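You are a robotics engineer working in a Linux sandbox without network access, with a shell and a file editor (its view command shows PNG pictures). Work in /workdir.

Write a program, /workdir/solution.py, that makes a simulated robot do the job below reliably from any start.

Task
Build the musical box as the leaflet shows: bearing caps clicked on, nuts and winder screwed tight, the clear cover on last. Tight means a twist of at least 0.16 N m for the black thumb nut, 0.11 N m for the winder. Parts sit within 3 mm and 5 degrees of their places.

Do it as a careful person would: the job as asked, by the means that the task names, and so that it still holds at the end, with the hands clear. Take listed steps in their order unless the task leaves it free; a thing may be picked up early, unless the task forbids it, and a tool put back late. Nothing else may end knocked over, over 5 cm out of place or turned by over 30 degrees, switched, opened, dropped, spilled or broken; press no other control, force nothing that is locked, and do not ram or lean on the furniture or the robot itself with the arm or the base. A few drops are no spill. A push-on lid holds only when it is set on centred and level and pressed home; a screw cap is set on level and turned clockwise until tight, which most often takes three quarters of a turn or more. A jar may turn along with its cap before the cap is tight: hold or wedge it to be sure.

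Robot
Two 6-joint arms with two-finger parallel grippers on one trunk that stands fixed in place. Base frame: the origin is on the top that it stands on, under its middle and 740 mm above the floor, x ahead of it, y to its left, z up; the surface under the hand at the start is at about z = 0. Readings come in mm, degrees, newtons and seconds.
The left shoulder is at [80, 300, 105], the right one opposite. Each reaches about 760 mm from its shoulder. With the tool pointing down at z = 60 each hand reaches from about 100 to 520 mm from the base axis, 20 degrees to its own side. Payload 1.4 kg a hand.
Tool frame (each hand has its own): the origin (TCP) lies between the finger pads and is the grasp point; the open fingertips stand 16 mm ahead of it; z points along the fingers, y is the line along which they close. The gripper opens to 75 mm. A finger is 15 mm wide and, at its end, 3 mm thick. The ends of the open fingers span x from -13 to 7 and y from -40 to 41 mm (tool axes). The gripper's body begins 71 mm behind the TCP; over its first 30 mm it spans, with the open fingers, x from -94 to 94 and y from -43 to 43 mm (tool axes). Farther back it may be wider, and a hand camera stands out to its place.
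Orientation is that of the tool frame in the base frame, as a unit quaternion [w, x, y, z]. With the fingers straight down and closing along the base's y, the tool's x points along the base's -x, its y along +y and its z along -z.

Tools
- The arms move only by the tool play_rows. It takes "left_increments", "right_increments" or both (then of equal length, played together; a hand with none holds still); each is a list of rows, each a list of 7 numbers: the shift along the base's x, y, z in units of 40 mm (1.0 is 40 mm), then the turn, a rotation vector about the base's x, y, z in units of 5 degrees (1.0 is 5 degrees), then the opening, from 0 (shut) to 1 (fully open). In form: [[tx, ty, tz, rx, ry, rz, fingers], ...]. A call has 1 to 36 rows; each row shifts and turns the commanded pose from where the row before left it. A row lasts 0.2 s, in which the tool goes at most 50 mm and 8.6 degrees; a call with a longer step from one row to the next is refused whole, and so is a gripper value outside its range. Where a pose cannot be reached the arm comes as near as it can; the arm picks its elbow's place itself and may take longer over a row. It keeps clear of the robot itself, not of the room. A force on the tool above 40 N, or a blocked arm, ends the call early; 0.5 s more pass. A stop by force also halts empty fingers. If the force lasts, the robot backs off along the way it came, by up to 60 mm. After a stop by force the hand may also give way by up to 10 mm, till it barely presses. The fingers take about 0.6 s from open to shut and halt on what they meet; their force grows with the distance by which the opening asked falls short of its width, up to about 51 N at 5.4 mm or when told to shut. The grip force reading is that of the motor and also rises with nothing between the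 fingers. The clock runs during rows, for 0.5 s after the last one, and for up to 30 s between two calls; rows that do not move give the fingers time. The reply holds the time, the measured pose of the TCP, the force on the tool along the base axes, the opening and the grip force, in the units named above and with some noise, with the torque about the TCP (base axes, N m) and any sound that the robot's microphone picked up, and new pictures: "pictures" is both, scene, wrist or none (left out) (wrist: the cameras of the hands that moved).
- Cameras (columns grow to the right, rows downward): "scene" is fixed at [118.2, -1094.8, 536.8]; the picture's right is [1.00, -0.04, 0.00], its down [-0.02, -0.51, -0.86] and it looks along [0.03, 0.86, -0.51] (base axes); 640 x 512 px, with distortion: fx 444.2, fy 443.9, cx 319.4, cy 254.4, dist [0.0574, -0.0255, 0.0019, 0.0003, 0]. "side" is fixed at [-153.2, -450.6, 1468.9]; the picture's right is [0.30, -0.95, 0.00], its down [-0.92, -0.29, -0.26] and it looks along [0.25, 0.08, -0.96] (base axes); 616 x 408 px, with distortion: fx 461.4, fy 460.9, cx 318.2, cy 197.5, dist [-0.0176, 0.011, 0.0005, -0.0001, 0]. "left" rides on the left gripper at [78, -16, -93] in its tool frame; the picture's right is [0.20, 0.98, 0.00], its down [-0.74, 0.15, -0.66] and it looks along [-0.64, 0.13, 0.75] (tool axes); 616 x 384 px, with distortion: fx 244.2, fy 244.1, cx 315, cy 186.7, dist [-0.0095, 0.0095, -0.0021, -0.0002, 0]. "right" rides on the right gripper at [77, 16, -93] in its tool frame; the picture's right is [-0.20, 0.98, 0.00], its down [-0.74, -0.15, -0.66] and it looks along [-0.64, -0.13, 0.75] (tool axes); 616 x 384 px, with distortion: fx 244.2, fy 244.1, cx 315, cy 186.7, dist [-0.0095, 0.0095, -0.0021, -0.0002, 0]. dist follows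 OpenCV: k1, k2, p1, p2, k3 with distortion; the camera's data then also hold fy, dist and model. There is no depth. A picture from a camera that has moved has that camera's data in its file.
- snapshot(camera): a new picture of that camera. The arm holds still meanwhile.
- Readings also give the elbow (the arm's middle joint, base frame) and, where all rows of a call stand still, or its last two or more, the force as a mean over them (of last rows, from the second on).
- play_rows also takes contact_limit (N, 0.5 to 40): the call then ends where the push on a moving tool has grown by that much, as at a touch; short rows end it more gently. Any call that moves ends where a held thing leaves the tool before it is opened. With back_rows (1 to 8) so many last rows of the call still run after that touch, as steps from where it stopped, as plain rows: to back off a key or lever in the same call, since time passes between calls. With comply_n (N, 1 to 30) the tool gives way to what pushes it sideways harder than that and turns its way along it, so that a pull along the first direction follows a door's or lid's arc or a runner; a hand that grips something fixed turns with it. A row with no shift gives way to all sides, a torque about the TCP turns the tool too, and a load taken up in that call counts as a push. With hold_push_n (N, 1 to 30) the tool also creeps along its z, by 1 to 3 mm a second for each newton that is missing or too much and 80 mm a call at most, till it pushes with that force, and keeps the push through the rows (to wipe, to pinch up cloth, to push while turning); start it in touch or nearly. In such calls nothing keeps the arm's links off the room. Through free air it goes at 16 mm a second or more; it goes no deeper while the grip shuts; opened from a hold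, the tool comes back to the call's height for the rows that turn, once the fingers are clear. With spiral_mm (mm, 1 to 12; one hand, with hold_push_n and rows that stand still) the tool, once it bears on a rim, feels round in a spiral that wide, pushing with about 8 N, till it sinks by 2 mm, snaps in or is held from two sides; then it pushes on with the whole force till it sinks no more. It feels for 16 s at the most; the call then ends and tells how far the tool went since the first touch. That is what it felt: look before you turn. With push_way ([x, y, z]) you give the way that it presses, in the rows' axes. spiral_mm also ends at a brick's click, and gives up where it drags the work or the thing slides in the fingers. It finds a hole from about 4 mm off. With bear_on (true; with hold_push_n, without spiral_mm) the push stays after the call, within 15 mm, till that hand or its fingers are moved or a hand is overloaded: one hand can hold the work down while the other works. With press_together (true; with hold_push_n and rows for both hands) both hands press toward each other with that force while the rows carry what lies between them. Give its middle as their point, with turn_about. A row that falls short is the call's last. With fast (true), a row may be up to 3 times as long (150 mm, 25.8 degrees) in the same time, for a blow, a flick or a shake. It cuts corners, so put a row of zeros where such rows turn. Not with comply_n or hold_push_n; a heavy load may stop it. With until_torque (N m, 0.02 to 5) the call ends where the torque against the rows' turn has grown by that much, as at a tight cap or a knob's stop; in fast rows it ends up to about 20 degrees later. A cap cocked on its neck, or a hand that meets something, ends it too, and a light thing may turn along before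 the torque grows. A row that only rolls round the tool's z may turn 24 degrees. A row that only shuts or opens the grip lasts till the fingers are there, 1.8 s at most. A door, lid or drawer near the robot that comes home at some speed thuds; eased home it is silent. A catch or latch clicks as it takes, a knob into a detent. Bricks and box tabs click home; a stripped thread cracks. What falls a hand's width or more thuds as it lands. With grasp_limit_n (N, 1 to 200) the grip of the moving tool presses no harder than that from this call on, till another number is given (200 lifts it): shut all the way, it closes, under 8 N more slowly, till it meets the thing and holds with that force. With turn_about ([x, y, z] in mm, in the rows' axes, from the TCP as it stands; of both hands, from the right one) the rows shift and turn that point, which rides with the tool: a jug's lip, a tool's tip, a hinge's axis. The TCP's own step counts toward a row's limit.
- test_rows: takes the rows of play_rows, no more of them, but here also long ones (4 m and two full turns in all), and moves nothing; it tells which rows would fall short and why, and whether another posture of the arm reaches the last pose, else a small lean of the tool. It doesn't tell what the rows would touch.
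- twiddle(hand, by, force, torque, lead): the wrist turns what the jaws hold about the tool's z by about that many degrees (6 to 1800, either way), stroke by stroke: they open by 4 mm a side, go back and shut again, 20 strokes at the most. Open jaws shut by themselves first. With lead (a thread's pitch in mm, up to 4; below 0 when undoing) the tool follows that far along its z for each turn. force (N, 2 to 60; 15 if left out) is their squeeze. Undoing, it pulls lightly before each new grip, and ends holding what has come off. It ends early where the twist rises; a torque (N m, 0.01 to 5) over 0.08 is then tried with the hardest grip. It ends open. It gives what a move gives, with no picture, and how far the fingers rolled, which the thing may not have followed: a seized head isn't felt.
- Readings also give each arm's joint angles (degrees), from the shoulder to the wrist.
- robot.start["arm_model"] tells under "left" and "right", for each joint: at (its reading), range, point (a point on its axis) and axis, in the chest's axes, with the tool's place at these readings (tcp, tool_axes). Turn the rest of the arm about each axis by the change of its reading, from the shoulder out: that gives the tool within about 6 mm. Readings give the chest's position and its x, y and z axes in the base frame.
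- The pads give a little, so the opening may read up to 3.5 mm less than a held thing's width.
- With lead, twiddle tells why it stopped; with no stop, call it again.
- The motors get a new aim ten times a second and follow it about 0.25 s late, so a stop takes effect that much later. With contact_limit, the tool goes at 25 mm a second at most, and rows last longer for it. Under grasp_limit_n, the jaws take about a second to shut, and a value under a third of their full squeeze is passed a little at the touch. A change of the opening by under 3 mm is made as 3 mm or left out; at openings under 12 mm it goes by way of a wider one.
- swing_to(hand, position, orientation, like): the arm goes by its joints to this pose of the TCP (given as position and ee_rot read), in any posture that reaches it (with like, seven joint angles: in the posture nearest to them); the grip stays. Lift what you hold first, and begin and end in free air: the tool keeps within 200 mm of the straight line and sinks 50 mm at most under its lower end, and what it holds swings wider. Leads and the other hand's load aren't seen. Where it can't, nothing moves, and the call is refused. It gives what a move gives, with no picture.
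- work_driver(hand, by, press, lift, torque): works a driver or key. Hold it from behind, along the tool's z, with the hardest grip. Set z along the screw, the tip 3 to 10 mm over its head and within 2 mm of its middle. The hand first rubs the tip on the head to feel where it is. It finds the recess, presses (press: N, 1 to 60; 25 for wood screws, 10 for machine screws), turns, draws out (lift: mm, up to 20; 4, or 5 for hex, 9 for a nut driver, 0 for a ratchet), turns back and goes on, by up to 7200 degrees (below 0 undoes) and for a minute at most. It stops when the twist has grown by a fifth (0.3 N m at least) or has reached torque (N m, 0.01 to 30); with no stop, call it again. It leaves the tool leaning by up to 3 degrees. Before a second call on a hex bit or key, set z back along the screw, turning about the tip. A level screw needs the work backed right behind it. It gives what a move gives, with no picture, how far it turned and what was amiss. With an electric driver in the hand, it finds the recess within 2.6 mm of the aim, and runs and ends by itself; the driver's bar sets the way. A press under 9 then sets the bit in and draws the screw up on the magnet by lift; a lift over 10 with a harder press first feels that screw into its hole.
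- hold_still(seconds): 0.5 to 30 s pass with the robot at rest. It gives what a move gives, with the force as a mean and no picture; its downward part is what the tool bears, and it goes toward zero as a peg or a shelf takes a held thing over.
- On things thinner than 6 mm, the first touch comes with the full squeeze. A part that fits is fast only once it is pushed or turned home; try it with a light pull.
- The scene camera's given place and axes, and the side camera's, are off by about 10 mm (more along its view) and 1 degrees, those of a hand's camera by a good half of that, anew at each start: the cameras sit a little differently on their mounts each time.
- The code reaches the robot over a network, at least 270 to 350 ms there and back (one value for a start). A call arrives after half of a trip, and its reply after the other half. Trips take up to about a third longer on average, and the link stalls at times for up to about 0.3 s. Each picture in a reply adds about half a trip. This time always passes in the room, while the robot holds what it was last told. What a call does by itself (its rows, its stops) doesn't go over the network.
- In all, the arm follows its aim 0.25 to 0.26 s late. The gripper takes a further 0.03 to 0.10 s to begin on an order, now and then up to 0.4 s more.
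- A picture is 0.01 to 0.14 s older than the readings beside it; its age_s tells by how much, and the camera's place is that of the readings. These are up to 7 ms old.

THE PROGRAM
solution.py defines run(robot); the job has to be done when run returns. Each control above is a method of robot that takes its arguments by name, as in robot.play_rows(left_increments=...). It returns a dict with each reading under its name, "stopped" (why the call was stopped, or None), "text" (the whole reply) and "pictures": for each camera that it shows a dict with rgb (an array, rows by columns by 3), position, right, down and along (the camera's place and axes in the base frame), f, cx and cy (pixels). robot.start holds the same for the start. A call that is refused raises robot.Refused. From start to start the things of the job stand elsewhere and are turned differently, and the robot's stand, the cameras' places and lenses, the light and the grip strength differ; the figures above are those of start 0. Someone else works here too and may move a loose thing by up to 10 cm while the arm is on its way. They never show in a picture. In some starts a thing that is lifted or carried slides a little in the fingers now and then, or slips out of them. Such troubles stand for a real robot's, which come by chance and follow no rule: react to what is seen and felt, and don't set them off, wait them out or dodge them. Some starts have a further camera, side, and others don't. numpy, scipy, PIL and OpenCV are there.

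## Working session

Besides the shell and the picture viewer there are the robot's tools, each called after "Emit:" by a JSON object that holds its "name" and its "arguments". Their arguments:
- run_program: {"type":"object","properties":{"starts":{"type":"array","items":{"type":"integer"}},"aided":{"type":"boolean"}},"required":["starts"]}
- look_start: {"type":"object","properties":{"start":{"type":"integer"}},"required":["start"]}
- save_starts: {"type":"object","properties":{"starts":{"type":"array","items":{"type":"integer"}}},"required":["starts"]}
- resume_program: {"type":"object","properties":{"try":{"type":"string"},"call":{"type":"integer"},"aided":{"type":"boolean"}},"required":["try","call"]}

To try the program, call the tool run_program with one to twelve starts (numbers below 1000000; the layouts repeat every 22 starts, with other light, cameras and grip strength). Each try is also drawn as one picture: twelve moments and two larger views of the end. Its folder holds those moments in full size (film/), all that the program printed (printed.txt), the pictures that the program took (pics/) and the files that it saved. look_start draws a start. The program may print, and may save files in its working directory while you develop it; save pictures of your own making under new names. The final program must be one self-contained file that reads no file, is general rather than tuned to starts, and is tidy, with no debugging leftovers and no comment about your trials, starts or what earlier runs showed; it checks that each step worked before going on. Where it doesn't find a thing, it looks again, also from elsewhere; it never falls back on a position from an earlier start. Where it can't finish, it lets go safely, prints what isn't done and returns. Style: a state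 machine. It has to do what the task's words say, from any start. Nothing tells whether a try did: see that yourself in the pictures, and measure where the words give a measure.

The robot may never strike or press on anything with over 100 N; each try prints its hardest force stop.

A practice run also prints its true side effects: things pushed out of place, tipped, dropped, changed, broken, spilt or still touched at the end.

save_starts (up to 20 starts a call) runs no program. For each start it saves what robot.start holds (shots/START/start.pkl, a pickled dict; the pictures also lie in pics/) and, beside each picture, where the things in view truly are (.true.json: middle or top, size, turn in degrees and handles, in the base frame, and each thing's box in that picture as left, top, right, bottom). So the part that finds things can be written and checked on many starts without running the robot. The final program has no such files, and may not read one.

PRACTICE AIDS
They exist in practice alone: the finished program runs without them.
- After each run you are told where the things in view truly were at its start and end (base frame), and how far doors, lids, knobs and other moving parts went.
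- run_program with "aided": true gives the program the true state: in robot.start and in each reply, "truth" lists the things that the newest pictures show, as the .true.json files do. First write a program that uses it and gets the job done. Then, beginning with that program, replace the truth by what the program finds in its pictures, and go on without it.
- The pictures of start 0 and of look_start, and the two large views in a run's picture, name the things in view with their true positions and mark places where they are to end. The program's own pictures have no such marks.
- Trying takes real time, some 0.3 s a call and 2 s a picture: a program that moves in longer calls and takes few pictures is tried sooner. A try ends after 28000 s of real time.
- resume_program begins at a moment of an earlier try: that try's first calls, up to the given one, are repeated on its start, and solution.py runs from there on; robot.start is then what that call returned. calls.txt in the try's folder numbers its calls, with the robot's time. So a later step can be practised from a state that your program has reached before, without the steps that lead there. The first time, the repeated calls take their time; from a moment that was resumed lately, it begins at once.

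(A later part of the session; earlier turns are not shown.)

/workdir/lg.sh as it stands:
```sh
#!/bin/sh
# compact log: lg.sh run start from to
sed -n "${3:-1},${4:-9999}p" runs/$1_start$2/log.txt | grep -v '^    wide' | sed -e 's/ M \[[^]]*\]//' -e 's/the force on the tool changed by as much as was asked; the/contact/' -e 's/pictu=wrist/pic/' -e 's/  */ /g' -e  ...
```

```bash
cd /workdir; ./lg.sh 015 1 | grep -v '^== \(LOCATE\|RECOVER\)' | grep -v '^#\([0-9]\|1[0-9]\) ' | grep -v 'PRESS\|press it' | W=200 cut -c1-200 | head -150
```

```text
== SURVEY cylinder [call 0, setbacks 0]
fingers right True
fingers left True
 FOUND base [266.46 142.23 0.] yaw 0 merit 0.57
 find took 9 s
 FOUND leaflet [515.39 -120.77 0.] yaw 0 merit 0.28
 find took 3 s
 FOUND cylinder [97.48 -73.15 19.54] yaw 107 merit 0.51
 FOUND comb [284.98 -115.95 13.44] yaw -4 merit 0.70
 FOUND bar [346.23 -120.39 13.73] yaw -4 merit 0.69
 FOUND barrel [125.16 -249.68 0.02] yaw 3 merit 0.69
 FOUND cover [437.6 141.47 -0.13] yaw 1 merit 0.34
 find took 16 s
 FOUND comb rest [304.25 -117.63 -0.01] yaw -4 merit 0.43
 FOUND cylinder rest [97.69 -74.7 0.02] yaw 107 merit 0.67
 FOUND cap [296.64 -18.65 4.95] yaw 10 merit 0.35
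 FOUND cap [297.12 -18.21 5.] yaw 10 merit 0.35
 FOUND nut [299.25 -202.67 -0.01] yaw 1 merit 0.70
 FOUND nut [299.76 -202.43 0.] yaw -1 merit 0.69
 FOUND winder [225.83 -235.73 9.81] yaw -149 merit 0.55
 FOUND brake [442.09 -34.95 -0.] yaw 21 merit 0.43
 FOUND wheel [420.67 -225.68 0.05] yaw -0 merit 0.67
 find took 31 s
== CALIBRATE cylinder [call 13, setbacks 0]
 meas base sup 0.63 share 0.72 surp 1.0 [] [0.36 0.3 0.8 0.2 -0.03 0.04]
 meas base sup 0.67 share 0.55 surp 1.7 [] [-0.07 -0.19 0.82 0.12 -0.11 -0.14]
 meas base sup 0.68 share 0.94 surp 1.7 [] [-0.89 0.35 0.71 0.19 0.19 0.13]
 meas base sup 0.67 share 0.89 surp 2.8 [] [1.06 -1.35 0.61 0.1 -0.07 -0.22]
 meas base sup 0.60 share 0.56 surp 1.9 [] [0.09 -0.86 -0.48 -0.24 -0. -0.38]
#20 t94 l n6 [-19. -94.2 -2.7 -1.6 1.6 39.1] pic -> p [249.9, 111.2, 140.2] F [-1.1, 1.0, -0.4] gap 0.0 45.8 
 meas base sup 0.63 share 0.58 surp 1.7 [] [-0.08 -0.66 -0.32 -0.17 -0.27 -0.04]
#21 t98 l n9 [-15.1 67.4 -1.6 -0. 1. 60.8] pic -> p [235.8, 178.1, 137.0] F [0.7, 0.2, 1.1] gap 0.0 45.5 
 meas base sup 0.64 share 0.81 surp 2.0 [] [0.49 0.12 0.15 -0.23 0.2 0.2]
#22 t100 l n5 [1.6 -104.9 3.5 -1.7 1.5 29.9] pic -> p [239.1, 74.2, 141.0] F [-0.6, -0.5, 1.0] gap 0.0 45.8 
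 meas base sup 0.61 share 0.91 surp 2.3 [] [-0.43 -1.34 -0.59 -0.35 -0.06 -0.16]
== NEXT_STEP cylinder [call 22, setbacks 0]
== PLAN cylinder [call 22, setbacks 0]
 leg left 4 last part at [96.87 -72.65 19.75] cpu 0.1
== GRASP cylinder [call 22, setbacks 0]
#23 t104 l n14 [-140.5 -160.4 -80.7 1.7 2.7 -102.8] pic -> p [96.0, -86.4, 60.2] F [-0.5, 0.8, 0.0] gap 42.0 0.2 
 meas cylinder sup 0.66 share 0.71 surp 0.8 [0.78 0.98 0.86] [0.48 0.49 1.46 0.06 0.18 -0.14]
 meas cylinder rest sup 0.68 share 0.46 surp 0.5 [0.96 0.98 0.54] [-1.14 0.03 -0.06 0.03 -0.01 -0.15]
#24 t106 l n2 [1.9 0.2 -6.3 -0.1 0.3 -0.8] pic -> p [98.2, -86.3, 54.5] F [0.1, 0.3, 0.8] gap 42.0 0.1 
 meas cylinder sup 0.66 share 0.70 surp 4.9 [0.78 0.98 0.77] [-0.04 -1. 0.23 0.01 -0.01 0.11]
#25 t109 l n6 [0.2 -0.2 -22.6 -0.1 -0. 0.2] conta=5.0 -> p [98.2, -86.4, 32.3] F [-1.0, -1.0, 0.0] gap 42.0 0.0 
#26 t110 l n1 [0. 0. 0. 0. 0. 0.] -> p [98.1, -86.1, 31.8] F [0.3, -1.0, 1.6] gap 27.1 60.5 
#27 t112 l n4 [0.4 0.6 30. 0. -0. 0.] pic -> p [98.8, -86.6, 59.5] F [0.3, 0.5, -1.6] gap 27.1 59.8 
 meas cylinder sup 0.72 share 0.58 surp 1.1 [0.72 0.99 0.98] [-0.04 -0.21 0.76 0.03 -0.04 0.13]
== PLAN cylinder [call 27, setbacks 0]
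 leg left * last part at [96.83 -72.58 47.89] cpu 0.0
== INSERT cylinder [call 27, setbacks 0]
#28 t116 l n11 [195.6 213.9 34.7 1.1 -12.6 -16.2] pic -> p [292.2, 125.2, 95.9] F [-0.3, -0.5, -1.7] gap 27.1 60.0 
 off [-2.12 -2.1 29.8] tilt 0.3
 meas cylinder sup 0.64 share 0.58 surp 0.8 [0.81 0.43 0.07] [-0.03 -0. 0.14 -0.03 0.19 -0.19]
 meas base sup 0.64 share 0.35 surp 1.3 [] [0.76 0.19 -0.21 0.11 -0.27 -0.04]
#29 t119 l n5 [2.4 2. -15.1 0.6 -0.7 0.2] conta=8.0 pic -> p [295.3, 128.7, 80.1] F [1.0, -0.5, -0.8] gap 27.1 60.0 
 off [0.65 1.52 14.26] tilt 0.2
 meas cylinder sup 0.65 share 0.55 surp 0.5 [0.81 0.48 0.09] [0.01 -0.05 0.1 0.02 0.01 -0.01]
 meas base sup 0.65 share 0.35 surp 1.1 [] [-0.15 -0.3 -0.07 -0.11 -0.01 -0.01]
#30 t121 l n2 [-0.9 -1.7 -1.3 -0.1 -0. 0.2] -> p [294.6, 127.9, 78.8] F [-0.2, 0.3, -1.3] gap 27.1 60.5 
 off [0.15 0.94 13.08] tilt 0.2
#31 t123 l n2 [-0.2 -0.9 -0. -0.2 0.1 -0.1] -> p [294.5, 126.6, 78.1] F [0.0, 0.2, -1.5] gap 27.1 60.0 
 off [0.06 -0.35 12.35] tilt 0.0
#32 t124 l n5 [-0.1 0.3 -7.4 -0. 0.1 -0.] conta=6.0 -> p [295.4, 127.5, 71.5] F [-0.8, -0.3, -0.4] gap 27.1 60.5 
 off [0.95 0.61 5.77] tilt 0.4
#33 t126 l n4 [0. -0.1 -8.8 -0. 0. -0.] conta=6.0 -> p [294.6, 127.6, 65.4] F [-0.3, -0.5, 0.6] gap 27.1 60.4 STOP row 4 (left hand): contact c 
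 off [0.15 0.8 -0.32] tilt 0.3
#34 t128 l n2 [0. 0. 0. 0. 0. 0.] -> p [294.5, 127.5, 65.5] F [0.5, -0.5, 0.6] gap 34.1 0.0 
#35 t129 l n4 [-0. 0.4 30.1 0. -0. 0.] pic -> p [294.5, 127.9, 95.2] F [-0.2, 1.2, -0.5] gap 34.1 0.0 
== VERIFY cylinder [call 35, setbacks 0]
 meas base sup 0.65 share 0.47 surp 0.8 [] [0.15 0.03 -0.33 -0. 0.01 -0.04]
 insp cylinder sup 0.56 share 0.58 surp 0.9 [0.8 0.01 0.] [0.24 0.61 -0.47 -1.1 -0.08 -0.49]
 SITS True [-0.52 0.24 -0.57] tilt 0.5
== NEXT_STEP cap [call 35, setbacks 0]
== PLAN cap [call 35, setbacks 0]
 leg left 10 [138.91 -2.75 5.] part at [296.17 -18.01 4.93] cpu 2.8
== GRASP cap [call 35, setbacks 0]
#36 t136 l n7 [10.5 -169.1 -44.5 -2.2 11.1 8.] pic -> p [306.3, -40.4, 53.2] F [0.2, 0.2, 0.2] gap 41.0 0.0 
 meas cap sup 0.00 share 0.00 surp 0.0 [0.35 1. 0.75] [0. 0. 0. 0. 0. 0.]
 find took 1 s
!! SETBACK it is not where it was @ watch < take < grasp
#37 t139 l n5 [-21.1 25.1 77.5 -4.9 -0. 30.1] pic -> p [284.9, -15.4, 128.0] F [0.4, -0.6, -0.2] gap 41.0 0.2 
 find took 2 s
#38 t144 l n5 [-47.6 1.4 64.4 -6.1 -7. 30.3] pic -> p [237.8, -14.1, 192.4] F [-0.2, 1.6, -1.0] gap 41.0 0.0 
 FOUND cap [313.2 -257.89 5.] yaw 151 merit 0.25
 find took 2 s
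== PLAN cap [call 38, setbacks 1]
 leg right 10 [197.09 -141.25 5.] part at [313.2 -257.89 5.] cpu 2.7
== GRASP cap [call 38, setbacks 1]
#39 t153 l n14 [-63.1 477.9 -22.4 -0.5 9.8 76.7] -> p [174.2, 464.1, 170.7] F [-1.1, 0.4, -1.1] gap 41.0 0.0 
#40 t158 r n16 [151.7 215.2 -124.3 -0.2 4. 116.7] pic -> p [325.6, -250.3, 47.4] F [0.3, 0.5, 0.1] gap 41.3 0.0 
 meas cap sup 0.60 share 0.87 surp 1.2 [0.61 1. 0.97] [-3.34 0.41 0.46 -0.19 2.59 -0.32]
 meas comb rest sup 0.72 share 0.15 surp 0.7 [0.65 0.97 0.93] [1.07 1. -0.28 -0.02 -0.06 0.03]
 meas nut sup 0.00 share 0.00 surp 0.0 [0.01 1. 1.] [0.97 -0.43 -0.21 0.05 -0.28 1.88]
 meas nut sup 0.00 share 0.00 surp 0.0 [0. 0. 0.] [0. 0. 0. 0. 0. 0.]
#41 t160 r n3 [3.9 0.3 -15.2 -0.2 -0.2 2.9] pic -> p [329.8, -249.6, 33.7] F [0.1, 0.2, -0.9] gap 41.3 0.0 
 meas cap sup 0.65 share 0.85 surp 2.7 [0.58 1. 0.92] [0.68 0.74 0.38 -0.14 0.01 -0.28]
#42 t163 r n7 [-0.9 0.4 -23. 0.2 -0.6 -0.] conta=5.0 pic -> p [329.6, -248.7, 16.3] F [1.1, -0.8, 1.8] gap 41.0 0.2 STOP row 7 (right hand): contact 
 feel [307.48 -241.5 -1.27] 0
 meas cap sup 0.66 share 0.85 surp 1.4 [0.39 1. 0.73] [-0.17 0.13 0.33 0.01 -0.22 -0.07]
#43 t164 r n2 [-0.1 -0. 1.8 0.2 -0.1 -0.7] conta=5.0 -> p [329.3, -249.4, 17.0] F [0.1, 0.8, -0.2] gap 41.3 0.1 
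#44 t166 r n1 [0. 0. 0. 0. 0. 0.] -> p [329.6, -248.9, 17.3] F [-0.2, 0.4, 0.1] gap 26.2 60.2 
#45 t167 r n3 [0.1 -0.2 30. -0. 0. -0.] pic -> p [330.7, -249.3, 46.4] F [-0.4, -0.5, -1.1] gap 26.2 60.0 
 meas cap sup 0.69 share 0.67 surp 1.8 [0.2 1. 1.] [-0.18 -1.18 -0.69 -1.61 -0.77 0.08]
== PLAN cap [call 45, setbacks 1]
 leg right * [216.41 -166.13 5.] part at [327.63 -256.9 33.68] cpu 2.6
== SET_DOWN cap [call 45, setbacks 1]
#46 t175 r n19 [-113.1 72.2 -6.3 11.7 6.8 -131.7] pic -> p [216.5, -176.9, 42.4] F [-0.3, -0.2, -0.8] gap 26.2 59.8 
 meas cap sup 0.59 share 0.66 surp 0.6 [0.26 0.77 0.72] [-0.01 -0.03 0.15 -0.33 0.24 0.02]
#47 t177 r n3 [1. 0.1 -18.3 0.6 -0. -0.5] -> p [217.5, -177.0, 23.8] F [-0.3, 0.7, -0.4] gap 26.2 59.7 
#48 t179 r n7 [-0.1 0.3 -11.7 -0. -0. 0.2] conta=4.0 -> p [216.0, -177.4, 18.1] F [2.0, 0.7, 0.6] gap 26.2 60.4 STOP row 5 (right hand): contact 
#49 t181 r n2 [0. 0. 0. 0. 0. 0.] -> p [215.7, -176.6, 18.2] F [0.1, -0.8, 0.2] gap 37.2 0.1 
#50 t182 r n3 [0.1 -0.2 30. -0. 0. 0.] pic -> p [216.9, -176.5, 47.9] F [0.4, -0.3, -0.7] gap 37.2 0.1 
 meas cap sup 0.62 share 0.87 surp 1.3 [0.62 1. 0.82] [0.12 0.95 -0.93 -0.27 -0.17 0.03]
== PLAN cap [call 50, setbacks 1]
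 leg right 15 [148. 184. 0.] part at [214.86 -166.31 5.04] cpu 1.1
== GRASP cap [call 50, setbacks 1]
#51 t187 r n6 [-0.6 -5.6 -1.2 23.7 8.7 1.4] pic -> p [215.1, -182.2, 46.4] F [0.1, -0.4, -0.4] gap 41.0 0.1 
 meas cap sup 0.67 share 0.87 surp 1.8 [0.87 1. 0.75] [-0.34 1.02 0.21 -0.55 -0.32 -0.34]
 meas comb rest sup 0.77 share 0.34 surp 1.2 [0.47 0.96 0.82] [0.75 1.01 0.79 0.32 -0.26 -0.18]
 meas comb sup 0.80 share 0.60 surp 1.7 [0.97 1. 0.57] [1.05 0.28 -1.35 0.24 0.06 -0.14]
 meas nut sup 0.00 share 0.00 surp 0.0 [0. 0. 0.] [0.03 -34.47 -1.17 0.04 -0.11 1.67]
 meas winder sup 0.57 share 0.89 surp 1.7 [0.95 0.98 0.8] [-0.07 2.56 1.34 -0.05 -0.04 0.23]
#52 t189 r n3 [0.8 -0. -15.2 -0.3 -0.3 -0.2] pic -> p [217.2, -181.1, 32.1] F [-0.3, -0.5, 0.6] gap 41.0 0.0 
 meas cap sup 0.69 share 0.89 surp 2.3 [0.83 1. 0.66] [-0.35 0.17 -0.42 -0.67 0.08 0.23]
#53 t191 r n2 [-1.7 -0.7 -1.7 -0.6 -0.1 -0.3] -> p [216.1, -181.9, 30.1] F [0.3, 0.6, -0.5] gap 41.0 0.0 
#54 t193 r n7 [-0.8 0.1 -21. -0.2 -0.1 0.2] conta=5.0 pic -> p [215.8, -182.3, 17.7] F [0.0, -0.9, 0.4] gap 41.0 0.0 STOP row 6 (right hand): contact 
 feel [239.56 -168.98 1.85] 0
 meas cap sup 0.66 share 0.89 surp 2.5 [0.79 1. 0.47] [0.33 -0.3 0.57 -0.52 -0.04 0.25]
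#55 t195 r n2 [0. 0.3 1.4 -0.9 -0.8 0.4] conta=5.0 -> p [215.6, -182.1, 18.4] F [0.2, -0.4, 0.4] gap 41.0 0.0 
#56 t196 r n1 [0. 0. 0. 0. 0. 0.] -> p [215.4, -181.8, 18.4] F [0.7, -0.7, 0.0] gap 26.2 60.4 
#57 t198 r n3 [0. -0. 30. -0. 0. 0.] pic -> p [214.9, -182.3, 48.7] F [1.0, -1.6, -0.6] gap 26.2 59.9 
 meas cap sup 0.70 share 0.58 surp 3.4 [0.74 1. 1.] [-0.23 -1.8 -0.12 -6.42 0.1 0.75]
== PLAN cap [call 57, setbacks 1]
 leg right * [148. 184. 0.] part at [213.04 -167.2 33.85] cpu 1.1
== SET_DOWN cap [call 57, setbacks 1]
#58 t206 r n23 [-71.2 359.8 2.4 -26.3 -103.6 101.3] pic -> p [145.6, 176.3, 50.7] F [0.4, 0.9, 0.9] gap 25.9 60.0 
 meas cap sup 0.60 share 0.59 surp 1.8 [0.81 0.74 0.29] [0.04 -0.85 0.68 -1.95 0.19 -0.48]
#59 t208 r n3 [-1.7 2. -16.1 -2. 0.9 0.5] -> p [142.9, 178.6, 35.2] F [0.6, -0.4, -0.4] gap 25.9 60.0 
#60 t210 r n8 [0.8 -0.1 -12.5 -0.1 0.1 -0.] conta=4.0 -> p [142.3, 179.4, 31.1] F [-1.0, -0.2, -0.3] gap 25.9 60.0 STOP row 5 (right hand): contact 
#61 t212 r n2 [0. 0. 0. 0. 0. 0.] -> p [142.5, 179.4, 31.1] F [-0.3, 0.0, -0.8] gap 37.0 0.0 
#62 t213 r n3 [0.4 -0.5 29.9 -0. -0. -0.] pic -> p [142.6, 179.2, 59.4] F [0.9, 0.2, -0.1] gap 37.0 0.0 
 meas cap sup 0.65 share 0.83 surp 0.9 [0.35 1. 0.99] [-0.14 -1.47 0.06 -0.3 0.13 -1.76]
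== PLAN cap [call 62, setbacks 1]
 leg left 0 last part at [146.73 185.82 -0.] cpu 0.0
== GRASP cap [call 62, setbacks 1]
#63 t220 r n23 [32.1 -643. 110.6 4.2 38.8 -125.7] -> p [174.8, -464.8, 169.6] F [0.4, -0.6, -0.6] gap 37.0 0.0 
#64 t226 l n24 [-31.6 -295.6 -116.8 14. -5.8 -168.4] pic -> p [142.4, 169.2, 54.0] F [-0.2, -0.5, 0.6] gap 41.0 0.1 
 meas cap sup 0.52 share 0.84 surp 1.6 [0.6 1. 0.94] [-0.77 4.45 -0.19 0.3 0.44 2.66]
#65 t228 l n2 [-0.9 -5.1 -10.8 -0.2 -0.5 2.4] pic -> p [141.3, 164.8, 43.0] F [1.1, -0.5, 0.3] gap 41.0 0.0 
```

```bash
cd /workdir; ./lg.sh 015 5 | grep -v '^== \(LOCATE\|RECOVER\)' | grep -v '^#\([0-9]\|1[0-9]\) ' | cut -c1-220 | head -130
```

```text
== SURVEY barrel [call 0, setbacks 0]
fingers right True
fingers left True
 FOUND base [279.73 -161.6 0.] yaw 0 merit 0.58
 find took 10 s
 FOUND leaflet [536.01 -363.49 0.] yaw 0 merit 0.47
 find took 3 s
 FOUND cylinder [317.36 -434.66 16.66] yaw -101 merit 0.51
 FOUND comb [432.94 -351.21 14.8] yaw -10 merit 0.74
 FOUND bar [494.16 -361.47 15.14] yaw 170 merit 0.64
 FOUND barrel [169.59 -615.38 0.] yaw -2 merit 0.63
 FOUND cover [451.38 -161.91 -0.11] yaw 0 merit 0.33
 find took 19 s
 FOUND comb rest [453.65 -355.14 0.08] yaw -10 merit 0.39
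 FOUND cylinder rest [224.26 -403.63 0.05] yaw 90 merit 0.75
 find took 2 s
 FOUND cap [164.17 -516.07 5.] yaw -124 merit 0.42
 FOUND cap [163.84 -516.78 5.] yaw -124 merit 0.41
 FOUND nut [307.02 -622.64 0.] yaw -0 merit 0.71
 FOUND nut [359.77 -602.03 0.01] yaw -1 merit 0.70
 FOUND winder [143.21 -408.87 9.81] yaw 174 merit 0.57
 FOUND brake [456.68 -471.57 0.] yaw 127 merit 0.43
 FOUND wheel [239.06 -503.88 -0.01] yaw 0 merit 0.66
 find took 30 s
== CALIBRATE barrel [call 13, setbacks 0]
 meas base sup 0.69 share 0.72 surp 1.7 [] [0.65 0.58 -0.12 -0.12 -0.37 0.13]
 meas base sup 0.69 share 0.65 surp 1.7 [] [0.29 -0.6 -0.11 0.14 -0.13 -0.11]
 meas base sup 0.70 share 0.79 surp 1.6 [] [-0.27 0.6 0.67 0.29 0.09 0.01]
 meas base sup 0.65 share 0.93 surp 0.8 [] [0.16 -0.21 -0.26 0.03 -0.03 -0.1]
 meas base sup 0.69 share 0.73 surp 1.3 [] [-0.96 -0.63 3.07 -0.41 0.07 0.05]
#20 t93 l n7 [-39.2 -80.3 3.2 0.5 -2.1 39.8] pic -> p [259.5, -140.7, 123.2] F [0.2, 1.6, 0.4] gap 0.0 35.4 
 meas base sup 0.64 share 0.67 surp 1.8 [] [-0.53 0.67 -0.03 -0.03 0.12 -0.33]
#21 t96 l n8 [-28.9 55.1 8.8 11.2 4.5 49.7] pic -> p [231.5, -86.9, 131.6] F [0.3, -0.7, 1.1] gap 0.0 35.9 
 meas base sup 0.66 share 0.94 surp 1.9 [] [-0.35 0.76 0.55 -0.06 0.21 -0.15]
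#22 t98 l n3 [-12.5 -80.1 -8.4 -5. -8.9 -0.3] pic -> p [217.5, -167.9, 123.4] F [-0.4, 1.4, -0.2] gap 0.0 35.3 
 meas base sup 0.67 share 0.86 surp 3.3 [] [1.5 1.78 0.21 0.08 0.03 0.27]
== NEXT_STEP barrel [call 22, setbacks 0]
== PLAN barrel [call 22, setbacks 0]
 leg right 0 last part at [169.61 -614.35 -0.02] cpu 0.0
== GRASP barrel [call 22, setbacks 0]
#23 t104 l n19 [-42.8 631.7 46.6 -3.1 13.9 89.9] -> p [175.8, 465.9, 171.4] F [0.5, 0.3, -0.1] gap 0.0 35.5 
#24 t108 r n15 [-11.4 -145. -117. 3.3 -0.9 -111.8] pic -> p [163.0, -610.9, 54.4] F [0.1, -0.2, 0.4] gap 55.1 0.2 
 meas barrel sup 0.75 share 0.86 surp 0.7 [0.77 1. 0.82] [-0.43 -0.09 0.66 -0.02 0.16 -1.88]
#25 t109 r n2 [1.7 -0.9 -10.4 0.1 0.2 -1.9] pic -> p [164.8, -612.1, 43.9] F [0.0, 0.2, 0.5] gap 55.1 0.0 
 meas barrel sup 0.76 share 0.86 surp 3.7 [0.75 1. 0.78] [0.83 0.48 -0.31 0.04 0.21 -0.12]
#26 t112 r n5 [0.4 0.5 -19.2 0.1 0.3 -0.2] conta=5.0 -> p [165.9, -611.6, 25.6] F [-0.2, -0.3, 0.2] gap 55.1 0.1 
#27 t113 r n1 [0. 0. 0. 0. 0. 0.] -> p [166.3, -611.5, 24.8] F [-0.6, 0.7, -0.1] gap 33.6 50.4 
#28 t115 r n3 [0.4 0.2 29.9 -0. -0. 0.] pic -> p [166.4, -610.2, 53.9] F [0.7, -0.8, -0.6] gap 33.6 49.5 
 meas barrel sup 0.68 share 0.70 surp 2.0 [0.69 1. 0.89] [-0.99 -0.21 1.7 0.12 -0.35 0.09]
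== PLAN barrel [call 28, setbacks 0]
 leg right * last part at [165.05 -608.72 29.86] cpu 0.0
== INSERT barrel [call 28, setbacks 0]
#29 t122 r n22 [142.3 288. 70.9 -0.6 0.1 174.8] -> p [308.8, -323.4, 124.2] F [-1.2, -0.1, -1.7] gap 33.6 50.1 
#30 t127 r n21 [-57.5 251.4 -20.8 -5.5 -0.8 143.8] pic -> p [250.8, -73.7, 102.0] F [-0.4, -0.9, -1.0] gap 33.6 50.1 
 off [-0.38 -3. 44.15] tilt 0.3
 meas barrel sup 0.65 share 0.71 surp 1.9 [0.68 1. 0.37] [-1.07 0.04 1.33 -0.14 0.27 -0.24]
 meas base sup 0.70 share 0.38 surp 2.8 [] [1.18 -1.08 0.97 -0.17 -0.59 -0.14]
#31 t129 r n3 [-0.1 2.6 -8.5 0.1 -0.5 0.4] conta=8.0 pic -> p [250.6, -70.8, 94.8] F [0.3, -0.1, -1.2] gap 33.6 50.2 
 off [-0.22 0.37 37.56] tilt 0.2
 meas barrel sup 0.65 share 0.71 surp 1.0 [0.68 1. 0.36] [-0.51 0.04 0.64 -0.06 0.13 -0.23]
 meas base sup 0.67 share 0.36 surp 4.0 [] [-0.1 0.83 0.37 0.02 -0.05 0.21]
 meas base sup 0.69 share 0.36 surp 0.6 [] [-0.09 0.91 0.22 0.03 -0.27 0.29]
#32 t131 r n2 [-1.2 0.6 -3.7 -0.1 -0.2 0.4] -> p [249.9, -69.3, 91.5] F [0.9, -0.5, -0.2] gap 33.6 49.9 
 off [0.33 0.87 34.57] tilt 0.2
#33 t132 r n2 [-0.4 -0.9 -0.4 0. -0.2 0.] -> p [249.7, -69.6, 91.2] F [-0.5, -0.5, -0.7] gap 33.6 50.1 
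 off [0.21 0.55 34.28] tilt 0.1
#34 t134 r n2 [-0.2 -0.6 -0.1 0.1 0. -0.1] -> p [248.6, -70.9, 90.1] F [0.9, 0.2, -0.8] gap 33.6 49.7 
 off [-0.96 -0.82 33.19] tilt 0.3
#35 t136 r n5 [0.8 0.8 -7. 0.3 -0.1 -0.1] conta=6.0 -> p [250.0, -69.8, 84.0] F [-0.1, 0.5, -0.1] gap 33.6 50.1 
 off [0.68 0.4 27.11] tilt 0.3
#36 t137 r n12 [-0.3 0.1 -30. 0. -0. 0.] conta=6.0 -> p [250.1, -70.8, 79.7] F [-0.5, 0.2, -2.3] gap 33.6 50.3 STOP row 4 (right hand): contact 
 off [0.86 -0.62 22.83] tilt 0.5
!! SETBACK it does not go in @ insert < insert
#37 t139 r n5 [0.3 -0.1 30. -0. -0. -0.] -> p [251.1, -69.9, 108.1] F [0.5, -0.1, -0.6] gap 33.6 50.3 
== PLAN barrel [call 37, setbacks 1]
 leg right * last part at [252.87 -66.92 85.42] cpu 0.0
== INSERT barrel [call 37, setbacks 1]
#38 t146 r n27 [2.6 -2.3 -6. 8.8 11.7 -194.3] pic -> p [252.1, -73.6, 102.9] F [0.1, 0.2, -0.8] gap 33.6 50.0 
 off [-1.37 -1.78 47.22] tilt 0.3
 meas barrel sup 0.70 share 0.70 surp 0.5 [0.67 1. 0.] [0.13 0.06 0.02 0.08 -0.15 -0.09]
 meas base sup 0.67 share 0.44 surp 1.5 [] [-0.53 0.05 -0.53 0.28 0.09 -0.16]
#39 t148 r n4 [0.8 1.6 -11. 0.4 -0. -0.3] conta=8.0 pic -> p [253.2, -72.9, 92.1] F [0.2, 0.4, -0.3] gap 33.6 50.0 
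 off [0.21 -0.97 36.4] tilt 0.1
 meas barrel sup 0.70 share 0.70 surp 0.4 [0.67 1. 0.] [0.07 0.05 -0.04 0.08 -0.05 -0.09]
 meas base sup 0.66 share 0.44 surp 1.0 [] [0.02 -0.19 0. 0.05 0.01 -0.07]
#40 t150 r n2 [-0.3 0.8 -2. 0.1 0. 0.3] -> p [253.4, -72.0, 90.1] F [0.0, 0.3, 0.5] gap 33.6 49.7 
 off [0.42 0.02 34.23] tilt 0.1
#41 t152 r n6 [-0.5 -0. -8. 0.1 0. 0.1] conta=6.0 -> p [252.7, -70.8, 81.4] F [1.3, -0.5, -0.6] gap 33.6 50.6 
 off [-0.25 1.32 25.52] tilt 0.3
#42 t154 r n11 [-0.3 0.1 -28.4 0. -0. -0.] conta=6.0 -> p [252.1, -70.5, 78.0] F [-0.5, -1.6, -1.1] gap 33.6 50.2 STOP row 4 (right hand): contact 
 off [-0.91 1.49 22.1] tilt 0.4
!! SETBACK it does not go in @ insert < insert
#43 t156 r n5 [0.3 -0.1 29.9 -0. 0. 0.] -> p [253.8, -70.8, 109.0] F [0.1, 0.8, -0.5] gap 33.6 50.3 
== PLAN barrel [call 43, setbacks 2]
 leg right * last part at [252.07 -65.92 87.32] cpu 0.0
== INSERT barrel [call 43, setbacks 2]
#44 t162 r n25 [-3.3 0.9 -6. -7.4 -10.9 179.5] pic -> p [250.5, -67.5, 102.7] F [0.0, -0.9, -1.1] gap 33.6 50.5 
 off [0.03 2.51 45.88] tilt 0.4
 meas barrel sup 0.67 share 0.71 surp 0.6 [0.64 1. 0.42] [-0.39 0.01 0.29 -0.03 0.36 -0.11]
 meas base sup 0.70 share 0.36 surp 1.1 [] [0.43 0.18 0.38 -0.09 -0.16 0.12]
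#45 t165 r n4 [-0.2 -2.2 -9.8 0.5 0.4 0.6] conta=8.0 pic -> p [250.5, -70.6, 92.1] F [0.6, -0.5, -0.9] gap 33.6 50.3 
 off [0.19 -1.04 35.44] tilt 0.4
 meas barrel sup 0.65 share 0.71 surp 0.3 [0.64 1. 0.37] [-0.06 -0.01 0.11 -0.06 -0.02 -0.08]
 meas base sup 0.68 share 0.34 surp 3.9 [] [0.81 -0.83 -0.06 -0.06 -0.13 -0.08]
#46 t167 r n2 [0.3 0.4 -1.4 0.3 -0.1 -0.1] -> p [250.9, -70.0, 91.6] F [-0.1, 1.2, -0.4] gap 33.6 50.5 
 off [0.05 0.27 35.14] tilt 0.1
#47 t169 r n6 [-0.2 -0.2 -8.9 -0.1 -0.1 0.] conta=6.0 -> p [250.7, -70.5, 82.3] F [-0.2, -1.7, -0.8] gap 33.6 49.8 
 off [0.05 -0.3 25.83] tilt 0.0
#48 t170 r n11 [-0.3 0.1 -28.7 0. -0. -0.] conta=6.0 -> p [250.3, -70.5, 79.6] F [-0.5, 0.1, -0.8] gap 33.6 49.9 STOP row 3 (right hand): contact 
 off [-0.25 -0.28 23.13] tilt 0.2
!! SETBACK it does not go in @ insert < insert
#49 t172 r n5 [0.4 -0.1 29.9 -0. -0. -0.] -> p [252.0, -71.0, 109.3] F [-0.7, -0.4, -1.2] gap 33.6 50.4 
== PLAN barrel [call 49, setbacks 3]
 leg right * last part at [252.82 -68.02 87.01] cpu 0.0
== INSERT barrel [call 49, setbacks 3]
#50 t178 r n23 [1.1 -0.4 -7.5 7.6 8.6 -164.5] pic -> p [252.0, -71.0, 102.6] F [-0.8, -0.6, -0.9] gap 33.6 50.3 
 off [-1.56 0.42 47.] tilt 0.2
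 meas barrel sup 0.66 share 0.70 surp 0.7 [0.67 1. 0.] [0.38 0.04 -0.32 0.1 -0.24 -0.07]
 meas base sup 0.66 share 0.62 surp 2.2 [] [-0.75 -0.17 -0.4 0.26 0.28 -0.26]
#51 t181 r n4 [1.1 -0.7 -10.4 0.4 0.5 -0.4] conta=8.0 pic -> p [254.1, -72.4, 91.7] F [0.5, 0.3, -0.4] gap 33.6 51.0 
 off [0.92 -0.84 35.67] tilt 0.3
 meas barrel sup 0.65 share 0.70 surp 0.5 [0.65 1. 0.] [0.21 0.03 -0.25 0.08 -0.21 -0.12]
 meas base sup 0.65 share 0.62 surp 2.1 [] [0.32 -0.54 0.11 -0.1 -0.11 -0.07]
#52 t182 r n2 [-0.9 0.6 -1.2 0.2 0.2 0.1] -> p [254.3, -71.5, 91.1] F [0.0, -0.2, -0.7] gap 33.6 49.7 
 off [1.2 0.27 34.8] tilt 0.3
#53 t184 r n2 [-1.1 -0.3 -0.6 0.1 0.3 0.] -> p [253.1, -71.2, 90.6] F [1.2, 0.4, -0.5] gap 33.6 49.7 
 off [-0.25 0.64 34.32] tilt 0.4
#54 t185 r n2 [0.1 -0.6 -0.1 -0.1 -0.3 0.] -> p [252.8, -71.0, 90.3] F [-0.1, -0.3, -1.6] gap 33.6 49.8 
 off [-0.52 0.78 34.01] tilt 0.3
#55 t187 r n5 [0.3 -0.8 -7.8 0. -0.3 -0.1] conta=6.0 -> p [253.1, -72.4, 82.7] F [0.0, -0.2, -0.5] gap 33.6 50.5 
```

```bash
cd /workdir; ./lg.sh 015 5 | grep -v '^== \(LOCATE\|RECOVER\)' | grep -v '^#\([0-9]\|1[0-9]\) ' | cut -c1-200 | sed -n '131,400p' | grep -v 'meas' | head -150
```

```text
 off [-0.1 -0.62 26.43] tilt 0.3
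#56 t189 r n11 [-0.3 0.1 -29.3 0. -0. -0.] conta=6.0 -> p [252.5, -72.1, 79.3] F [-0.4, -0.2, -0.9] gap 33.6 50.0 STOP row 4 (right hand): contact 
 off [-0.73 -0.26 23.03] tilt 0.5
!! SETBACK it does not go in @ insert < insert
#57 t191 r n5 [0.3 -0.1 29.9 -0. 0. 0.] -> p [252.1, -72.2, 106.3] F [-0.2, -1.1, -1.9] gap 33.6 49.8 
== PLAN barrel [call 57, setbacks 4]
 leg right * last part at [250.3 -67.54 84.23] cpu 0.0
== INSERT barrel [call 57, setbacks 4]
#58 t196 r n21 [-1.1 2.6 -3. -6.1 -9.4 149.7] pic -> p [251.6, -71.0, 104.4] F [-0.3, -0.3, 0.4] gap 33.6 50.2 
 off [0.52 -1.09 47.41] tilt 0.2
#59 t198 r n4 [-0.8 1.2 -11.5 0.1 -0.1 0.3] conta=8.0 pic -> p [250.4, -69.2, 94.8] F [0.2, -0.2, -0.7] gap 33.6 49.9 
 off [-0.47 0.62 38.11] tilt 0.1
#60 t201 r n8 [0. -0.3 -12. 0.2 0.2 0.1] conta=6.0 -> p [250.0, -69.8, 81.6] F [-0.1, -0.7, -1.3] gap 33.6 49.8 
 off [-0.38 -0.4 25.04] tilt 0.3
#61 t203 r n11 [-0.3 0.1 -27.9 0. -0. -0.] conta=6.0 -> p [250.6, -69.8, 80.0] F [0.3, 0.6, 2.0] gap 33.6 50.1 STOP row 3 (right hand): contact 
 off [0.26 -0.47 23.44] tilt 0.5
!! SETBACK it does not go in @ insert < insert
#62 t205 r n5 [0.3 -0.1 29.9 -0. 0. -0.] -> p [252.0, -68.3, 107.4] F [-0.2, -0.1, -1.9] gap 33.6 50.2 
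== PLAN barrel [call 62, setbacks 5]
 leg right * last part at [253.05 -66.03 85.] cpu 0.0
== INSERT barrel [call 62, setbacks 5]
#63 t210 r n19 [1.7 -2.7 -5.4 5.8 7.4 -134.9] pic -> p [252.6, -72.9, 102.3] F [-0.3, 1.1, -0.5] gap 33.6 50.1 
 off [-0.98 -1.88 46.57] tilt 0.2
#64 t212 r n3 [0.7 1.7 -9.8 0.2 0.6 -0.2] conta=8.0 pic -> p [253.7, -70.8, 93.9] F [-0.2, -0.7, -0.9] gap 33.6 50.0 
 off [0.44 0.33 37.58] tilt 0.4
#65 t214 r n2 [-0.6 -0.3 -3.1 0.3 0.8 0.] -> p [252.8, -71.9, 91.0] F [0.0, -0.2, -1.4] gap 33.6 50.1 
 off [-0.42 -0.88 34.43] tilt 0.2
#66 t215 r n2 [0.3 0.8 -0.2 0.2 -0.2 0.2] -> p [253.2, -71.8, 90.6] F [-0.6, -0.9, -0.4] gap 33.6 49.5 
 off [-0.01 -0.78 34.03] tilt 0.2
#67 t217 r n2 [-0.1 0.7 0.2 0.2 -0.2 0.2] -> p [253.0, -70.0, 90.1] F [0.4, -0.4, 0.2] gap 33.6 49.8 
 off [-0.1 1.12 33.5] tilt 0.2
#68 t219 r n5 [0. -1. -7.3 -0.2 0.1 -0.3] conta=6.0 -> p [252.4, -70.5, 83.6] F [-0.6, 0.6, -1.2] gap 33.6 50.1 
 off [-0.71 0.58 27.01] tilt 0.2
#69 t220 r n11 [-0.3 0.1 -29.9 0. -0. -0.] conta=6.0 -> p [252.7, -70.3, 79.2] F [-0.1, -0.4, -1.1] gap 33.6 49.8 STOP row 4 (right hand): contact 
 off [-0.39 0.81 22.61] tilt 0.3
!! SETBACK it does not go in @ insert < insert
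#70 t222 r n5 [0.3 -0.1 29.9 -0. 0. 0.] -> p [253.0, -70.3, 108.8] F [-0.4, -0.8, -0.4] gap 33.6 49.8 
== PLAN barrel [call 70, setbacks 6]
 leg right * last part at [251.24 -66.34 86.44] cpu 0.1
== INSERT barrel [call 70, setbacks 6]
#71 t227 r n18 [-1.7 0.7 -5.3 -5.4 -6.9 119.9] pic -> p [251.7, -67.7, 103.2] F [-0.9, 0.1, -0.9] gap 33.6 50.4 
 off [0.36 1.97 45.95] tilt 0.2
#72 t230 r n4 [-1.1 -2.1 -10.1 0.5 -0.1 0.3] conta=8.0 pic -> p [250.8, -71.5, 92.7] F [1.0, 0.3, -1.6] gap 33.6 49.7 
 off [0.1 -1.81 35.86] tilt 0.3
#73 t231 r n2 [0.5 1.4 -1.8 0.3 0. 0.1] -> p [251.1, -70.3, 91.8] F [-1.4, -1.0, -0.4] gap 33.6 50.1 
 off [-0.26 -0.22 35.06] tilt 0.1
#74 t234 r n6 [0.2 0.2 -8.8 0.1 0.1 -0.1] conta=6.0 -> p [251.2, -70.5, 83.6] F [0.2, -0.4, 0.2] gap 33.6 50.1 
 off [-0.04 -0.47 26.84] tilt 0.1
#75 t236 r n11 [-0.3 0.1 -29.7 0. -0. -0.] conta=6.0 -> p [251.0, -69.9, 57.7] F [-0.7, -0.3, -0.5] gap 33.6 50.0 STOP row 11 (right hand): contact 
 off [0.15 -0.11 0.86] tilt 0.3
#76 t238 r n2 [0. 0. 0. 0. 0. 0.] -> p [251.0, -69.9, 57.8] F [0.4, 0.0, 0.1] gap 40.6 0.1 
#77 t239 r n3 [0.3 -0.1 29.9 -0. 0. -0.] pic -> p [250.5, -71.9, 87.1] F [0.0, -0.2, -0.3] gap 40.6 0.1 
== VERIFY barrel [call 77, setbacks 6]
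 insp barrel sup 0.74 share 0.84 surp 1.2 [0.62 1. 0.22] [-0.78 0.19 2.06 0.15 0.15 -0.05]
 SITS True [0.02 -0.8 2.06] tilt 0.2
== NEXT_STEP winder [call 77, setbacks 6]
== PLAN winder [call 77, setbacks 0]
 leg right * part at [139.56 -404.32 9.81] cpu 0.2
== GRASP winder [call 77, setbacks 0]
#78 t250 r n31 [-111.5 -329.3 -40.2 31.3 0.2 -201.7] pic -> p [136.2, -398.6, 50.8] F [-0.7, -0.7, 0.4] gap 44.6 0.0 
#79 t251 r n2 [2.5 -1.1 -14.4 0.3 -0.6 -0.9] pic -> p [139.5, -399.6, 36.1] F [0.1, 0.2, 0.6] gap 44.6 0.1 
#80 t254 r n8 [-1.3 0.2 -26.9 0.2 -0.1 -0.] conta=5.0 pic -> p [140.6, -399.9, 18.3] F [0.1, 0.0, 1.5] gap 44.6 0.2 STOP row 6 (right hand): contact 
 feel [117.53 -395.43 2.28] 0
#81 t256 r n2 [-2.1 0.3 1.1 -0.2 0.1 0.2] conta=5.0 -> p [139.9, -399.9, 18.3] F [0.6, -0.1, -0.1] gap 44.6 0.0 
#82 t258 r n1 [0. 0. 0. 0. 0. 0.] -> p [139.8, -399.3, 18.4] F [0.1, -0.3, 0.6] gap 10.8 50.2 
#83 t259 r n3 [0.4 -0.1 29.7 0. 0. -0.] pic -> p [138.8, -399.2, 46.4] F [-0.1, 0.2, -0.7] gap 10.8 49.5 
== PLAN winder [call 83, setbacks 0]
== HAND_OVER winder [call 83, setbacks 0]
#84 t266 r n17 [87.9 369.5 111.6 45.6 -2.7 54.9] pic -> p [228.5, -28.6, 159.1] F [0.4, -0.8, 0.5] gap 10.8 50.2 
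#85 t272 l n21 [13.7 -436.1 2.4 21.1 -47.7 -138.7] pic -> p [191.5, 27.5, 174.8] F [0.6, 0.0, 0.6] gap 45.5 0.0 
#86 t274 l n6 [15.1 -14.4 -9.4 -0.7 3. 1.1] conta=8.0 pic -> p [204.5, 15.5, 164.4] F [-1.0, 0.7, -0.3] gap 45.5 0.0 
#87 t276 l n2 [4.6 -5.5 0.6 0.2 0.6 0.3] -> p [209.5, 10.5, 164.7] F [-1.4, 0.7, 0.1] gap 45.5 0.0 
#88 t278 l n6 [10. -11.4 -5.1 0.4 0. 0.3] conta=5.0 -> p [218.4, -1.4, 158.7] F [-0.5, -0.5, -0.5] gap 45.5 0.0 
#89 t280 l n1 [0. 0. 0. 0. 0. 0.] -> p [217.8, -1.9, 159.6] F [-0.2, 0.2, 1.0] gap 30.8 50.3 
#90 t282 r n2 [0. 0. 0. 0. 0. 0.] -> p [228.7, -28.8, 159.1] F [-1.0, 0.2, -0.7] gap 17.8 0.1 
#91 t283 r n4 [6.8 -37.7 22.5 -0.1 0. 0.1] -> p [234.9, -69.0, 181.6] F [0.8, 0.8, 0.4] gap 17.8 0.0 
#92 t287 r n11 [-60.2 -394.8 -11.6 -58.9 -2.8 -25.7] -> p [182.2, -463.9, 172.1] F [-0.7, 0.7, -0.5] gap 17.8 0.1 
#93 t288 l n1 [0. 0. 0. 0. 0. 0.] pic -> p [217.8, -1.7, 159.1] F [0.2, 0.2, -0.2] gap 30.8 50.0 
== PLAN winder [call 93, setbacks 0]
 leg left * last part at [229.43 -20.58 153.38] cpu 0.0
== INSERT winder [call 93, setbacks 0]
#94 t294 l n20 [34.4 -60.9 -47.1 -0.7 99. 99.5] pic -> p [253.1, -62.9, 113.3] F [-0.2, 1.0, -0.2] gap 30.8 49.6 
 off [0.89 -0.41 26.36] tilt 0.2
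#95 t296 l n4 [-0.9 -0.2 -11.7 1. -0.4 0.] conta=8.0 pic -> p [251.2, -62.5, 102.7] F [0.8, -0.9, 0.1] gap 30.8 49.8 
 off [-0.94 0.49 16.29] tilt 0.2
#96 t298 l n2 [-0.6 -1. -3.3 1.2 -0.9 -0.4] -> p [252.0, -64.5, 99.3] F [0.4, 0.0, 0.7] gap 30.8 50.0 
 off [1.07 -0.96 12.92] tilt 0.4
#97 t299 l n2 [-1.3 1. 0.1 -0.1 -0.4 0.1] -> p [251.4, -63.6, 98.2] F [0.3, -0.8, 1.1] gap 30.8 50.0 
 off [0.71 -0.04 11.91] tilt 0.2
#98 t300 l n2 [-0.6 0.1 1.2 -0.2 0.1 0.3] -> p [250.9, -63.2, 98.6] F [0.5, -0.8, -0.4] gap 30.8 50.3 
 off [0.16 0.34 12.31] tilt 0.1
#99 t302 l n5 [-0.1 -0.4 -7.2 -0.1 0. -0.1] conta=6.0 -> p [249.9, -63.1, 98.0] F [-1.5, 2.0, 0.1] gap 30.8 50.3 STOP row 4 (left hand): contact c 
 off [-0.78 0.34 11.77] tilt 0.2
#100 t308 l n2 [0. 0. 0. 0. 0. 0.] hold_=6.0 spira=3 push_=[0, 0, -1] -> p [251.4, -64.3, 91.6] F [1.9, -2.6, 3.0] gap 30.8 50.7 STOP row 2 (left hand): it sank and bears again, or is held from two si
 off [0.5 -0.89 5.32] tilt 0.4
#101 t309 l n4 [0. -0.1 -8.3 0. -0. -0.] conta=6.0 -> p [251.3, -64.5, 91.4] F [-0.5, 0.1, -0.4] gap 30.8 50.0 STOP row 2 (left hand): contact c 
 off [0.35 -1.1 5.11] tilt 0.5
#102 t311 l n2 [0. 0. 0. 0. 0. 0.] -> p [251.3, -63.7, 90.8] F [0.6, -1.0, 1.4] gap 37.8 0.1 
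#103 t312 l n3 [-0. 0.5 30. -0. 0. 0.] pic -> p [251.8, -64.1, 121.1] F [-0.3, 1.6, -0.3] gap 37.8 0.0 
== SCREW winder [call 103, setbacks 0]
#104 t317 l n15 [-77.1 527.9 48.9 2.2 -3.5 8.7] -> p [175.1, 465.2, 164.4] F [0.8, -0.2, 0.1] gap 37.8 0.1 
#105 t321 r n16 [70.4 393.8 -51.1 -6.1 1.5 104.8] pic -> p [250.1, -72.1, 120.9] F [-0.2, -0.3, -0.5] gap 45.8 0.0 
#106 t324 r n5 [2.3 1.3 -17.1 -0. 0.1 0.2] conta=8.0 pic -> p [252.3, -69.1, 103.7] F [0.2, 0.2, 0.1] gap 45.8 0.0 
#107 t326 r n2 [0.3 -1.7 -0.8 0.1 0.1 0.2] -> p [254.4, -70.7, 103.2] F [0.4, 0.6, -0.5] gap 45.8 0.0 
#108 t327 r n2 [-1.8 -0.1 -0.3 0.1 -0. -0.3] -> p [253.2, -70.3, 103.1] F [0.2, 1.0, 0.4] gap 45.8 0.0 
#109 t329 r n4 [-0.7 -0.5 -12.2 0.1 -0. 0.] conta=5.0 -> p [252.6, -72.0, 90.2] F [0.2, 0.9, -0.8] gap 45.8 0.1 
#110 t330 r n1 [0. 0. 0. 0. 0. 0.] -> p [251.6, -72.0, 89.7] F [-0.4, 0.9, 1.6] gap 30.8 50.1 
#111 t336 r n18 [-0.1 0. -0.6 -0.2 0.1 -114.7] until=0.08 -> p [252.9, -69.9, 89.9] F [-0.1, 0.5, -0.1] gap 45.8 0.1 
#112 t340 r n12 [-0. 1.5 1.6 0.1 -0.6 180.3] fast=True -> p [252.3, -69.9, 90.9] F [-1.2, -2.0, 1.3] gap 30.8 50.2 
#113 t347 r n27 [0.6 -1.6 -2.1 -0.2 0.6 -180.2] until=0.08 -> p [252.8, -71.1, 88.3] F [0.3, 0.2, 0.8] gap 45.8 0.0 
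#114 t351 r n12 [-0.8 1.6 1.6 0.2 -0.6 180.2] fast=True -> p [252.3, -70.0, 90.1] F [-0.4, -0.8, 0.4] gap 30.8 49.9 
#115 t358 r n27 [0.8 -1.6 -2.1 -0.2 0.6 -180.2] until=0.08 -> p [252.5, -70.7, 88.2] F [0.0, 0.6, -0.2] gap 45.8 0.1 
#116 t362 r n12 [-0.8 1.6 1.6 0.2 -0.6 180.3] fast=True -> p [251.5, -69.0, 90.0] F [-0.2, 0.3, -0.4] gap 30.8 50.6 
#117 t370 r n27 [0.8 -1.6 -2.1 -0.2 0.6 -180.3] until=0.08 -> p [253.1, -71.4, 87.7] F [0.3, -0.4, 1.0] gap 45.8 0.1 
#118 t373 r n12 [-0.8 1.6 1.6 0.2 -0.6 180.5] fast=True -> p [252.0, -69.4, 88.1] F [1.9, 2.0, -0.6] gap 30.8 49.8 
#119 t381 r n27 [0.8 -1.6 -2.1 -0.2 0.6 -180.5] until=0.08 -> p [252.5, -70.5, 86.5] F [0.4, -0.1, 0.2] gap 45.8 0.0 
#120 t385 r n12 [-0.8 1.6 1.6 0.2 -0.6 180.5] fast=True -> p [252.4, -68.2, 89.3] F [0.0, 0.3, 1.1] gap 30.8 50.0 
#121 t394 r n27 [0.8 -1.6 -2.1 -0.2 0.6 -180.5] until=0.08 -> p [253.8, -70.8, 87.1] F [1.2, 0.2, 0.4] gap 45.8 0.0 
#122 t397 r n12 [-0.8 1.6 1.6 0.2 -0.6 180.2] fast=True -> p [251.7, -67.3, 87.1] F [0.1, -1.0, -0.8] gap 30.8 50.1 
#123 t400 r n27 [0.8 -1.6 -2.1 -0.2 0.6 -180.2] until=0.08 -> p [253.7, -67.0, 87.0] F [0.8, 0.6, -0.5] gap 30.8 50.2 STOP row 9 (right hand): the torque grew by the amount asked; the commanded pose i
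#124 t402 r n1 [0. 0. 0. 0. 0. 0.] -> p [254.1, -67.1, 86.9] F [-0.3, -0.3, 0.5] gap 45.8 0.1 
#125 t404 r n4 [-2.1 -3. 1.2 0.1 0.2 -0.7] fast=True -> p [252.8, -69.3, 87.4] F [1.4, -0.4, 0.4] gap 30.8 49.7 
#126 t409 r n35 [0.5 -1. -1.4 -0.1 0.3 -80.] until=0.17 -> p [253.9, -69.9, 87.1] F [0.9, -0.2, 0.5] gap 30.8 50.1 STOP row 10 (right hand): the torque grew by the amount asked; the commanded pose is 
#127 t410 r n1 [0. 0. 0. 0. 0. 0.] -> p [253.9, -69.9, 87.0] F [0.2, 0.3, 0.8] gap 45.8 0.1 
#128 t412 r n4 [-1.7 -0.2 1. -0. 0.2 0.] fast=True -> p [252.3, -69.7, 88.6] F [0.8, 0.4, 2.2] gap 30.8 50.0 
#129 t413 r n35 [0.2 -1.3 -1.4 -0.1 0.2 -80.] until=0.17 -> p [253.2, -70.4, 88.5] F [0.9, -0.5, 2.0] gap 30.8 49.6 STOP row 3 (right hand): the torque grew by the amount asked; the commanded pose is 
#130 t415 r n1 [0. 0. 0. 0. 0. 0.] -> p [253.1, -70.3, 88.4] F [-0.4, -0.4, 0.3] gap 45.8 0.0 
#131 t416 r n3 [0.4 -0. 30. -0. 0. 0.] pic -> p [254.3, -71.4, 117.9] F [0.3, 0.3, -1.1] gap 45.8 0.1 
== VERIFY winder [call 131, setbacks 0]
 insp winder sup 0.63 share 0.85 surp 0.8 [0.58 0.94 0.11] [0.18 -0.03 -0.26 1.26 0.4 2.23]
 SITS True [0.12 -0.14 1.85] tilt 1.3
== NEXT_STEP [call 131, setbacks 0]
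== FINISH [call 131, setbacks 0]
#132 t420 r n13 [-79.6 -392.4 52.1 -0.3 -3.2 -102.7] -> p [176.2, -464.2, 172.1] F [-0.3, 0.3, 0.7] gap 45.8 0.0 
```

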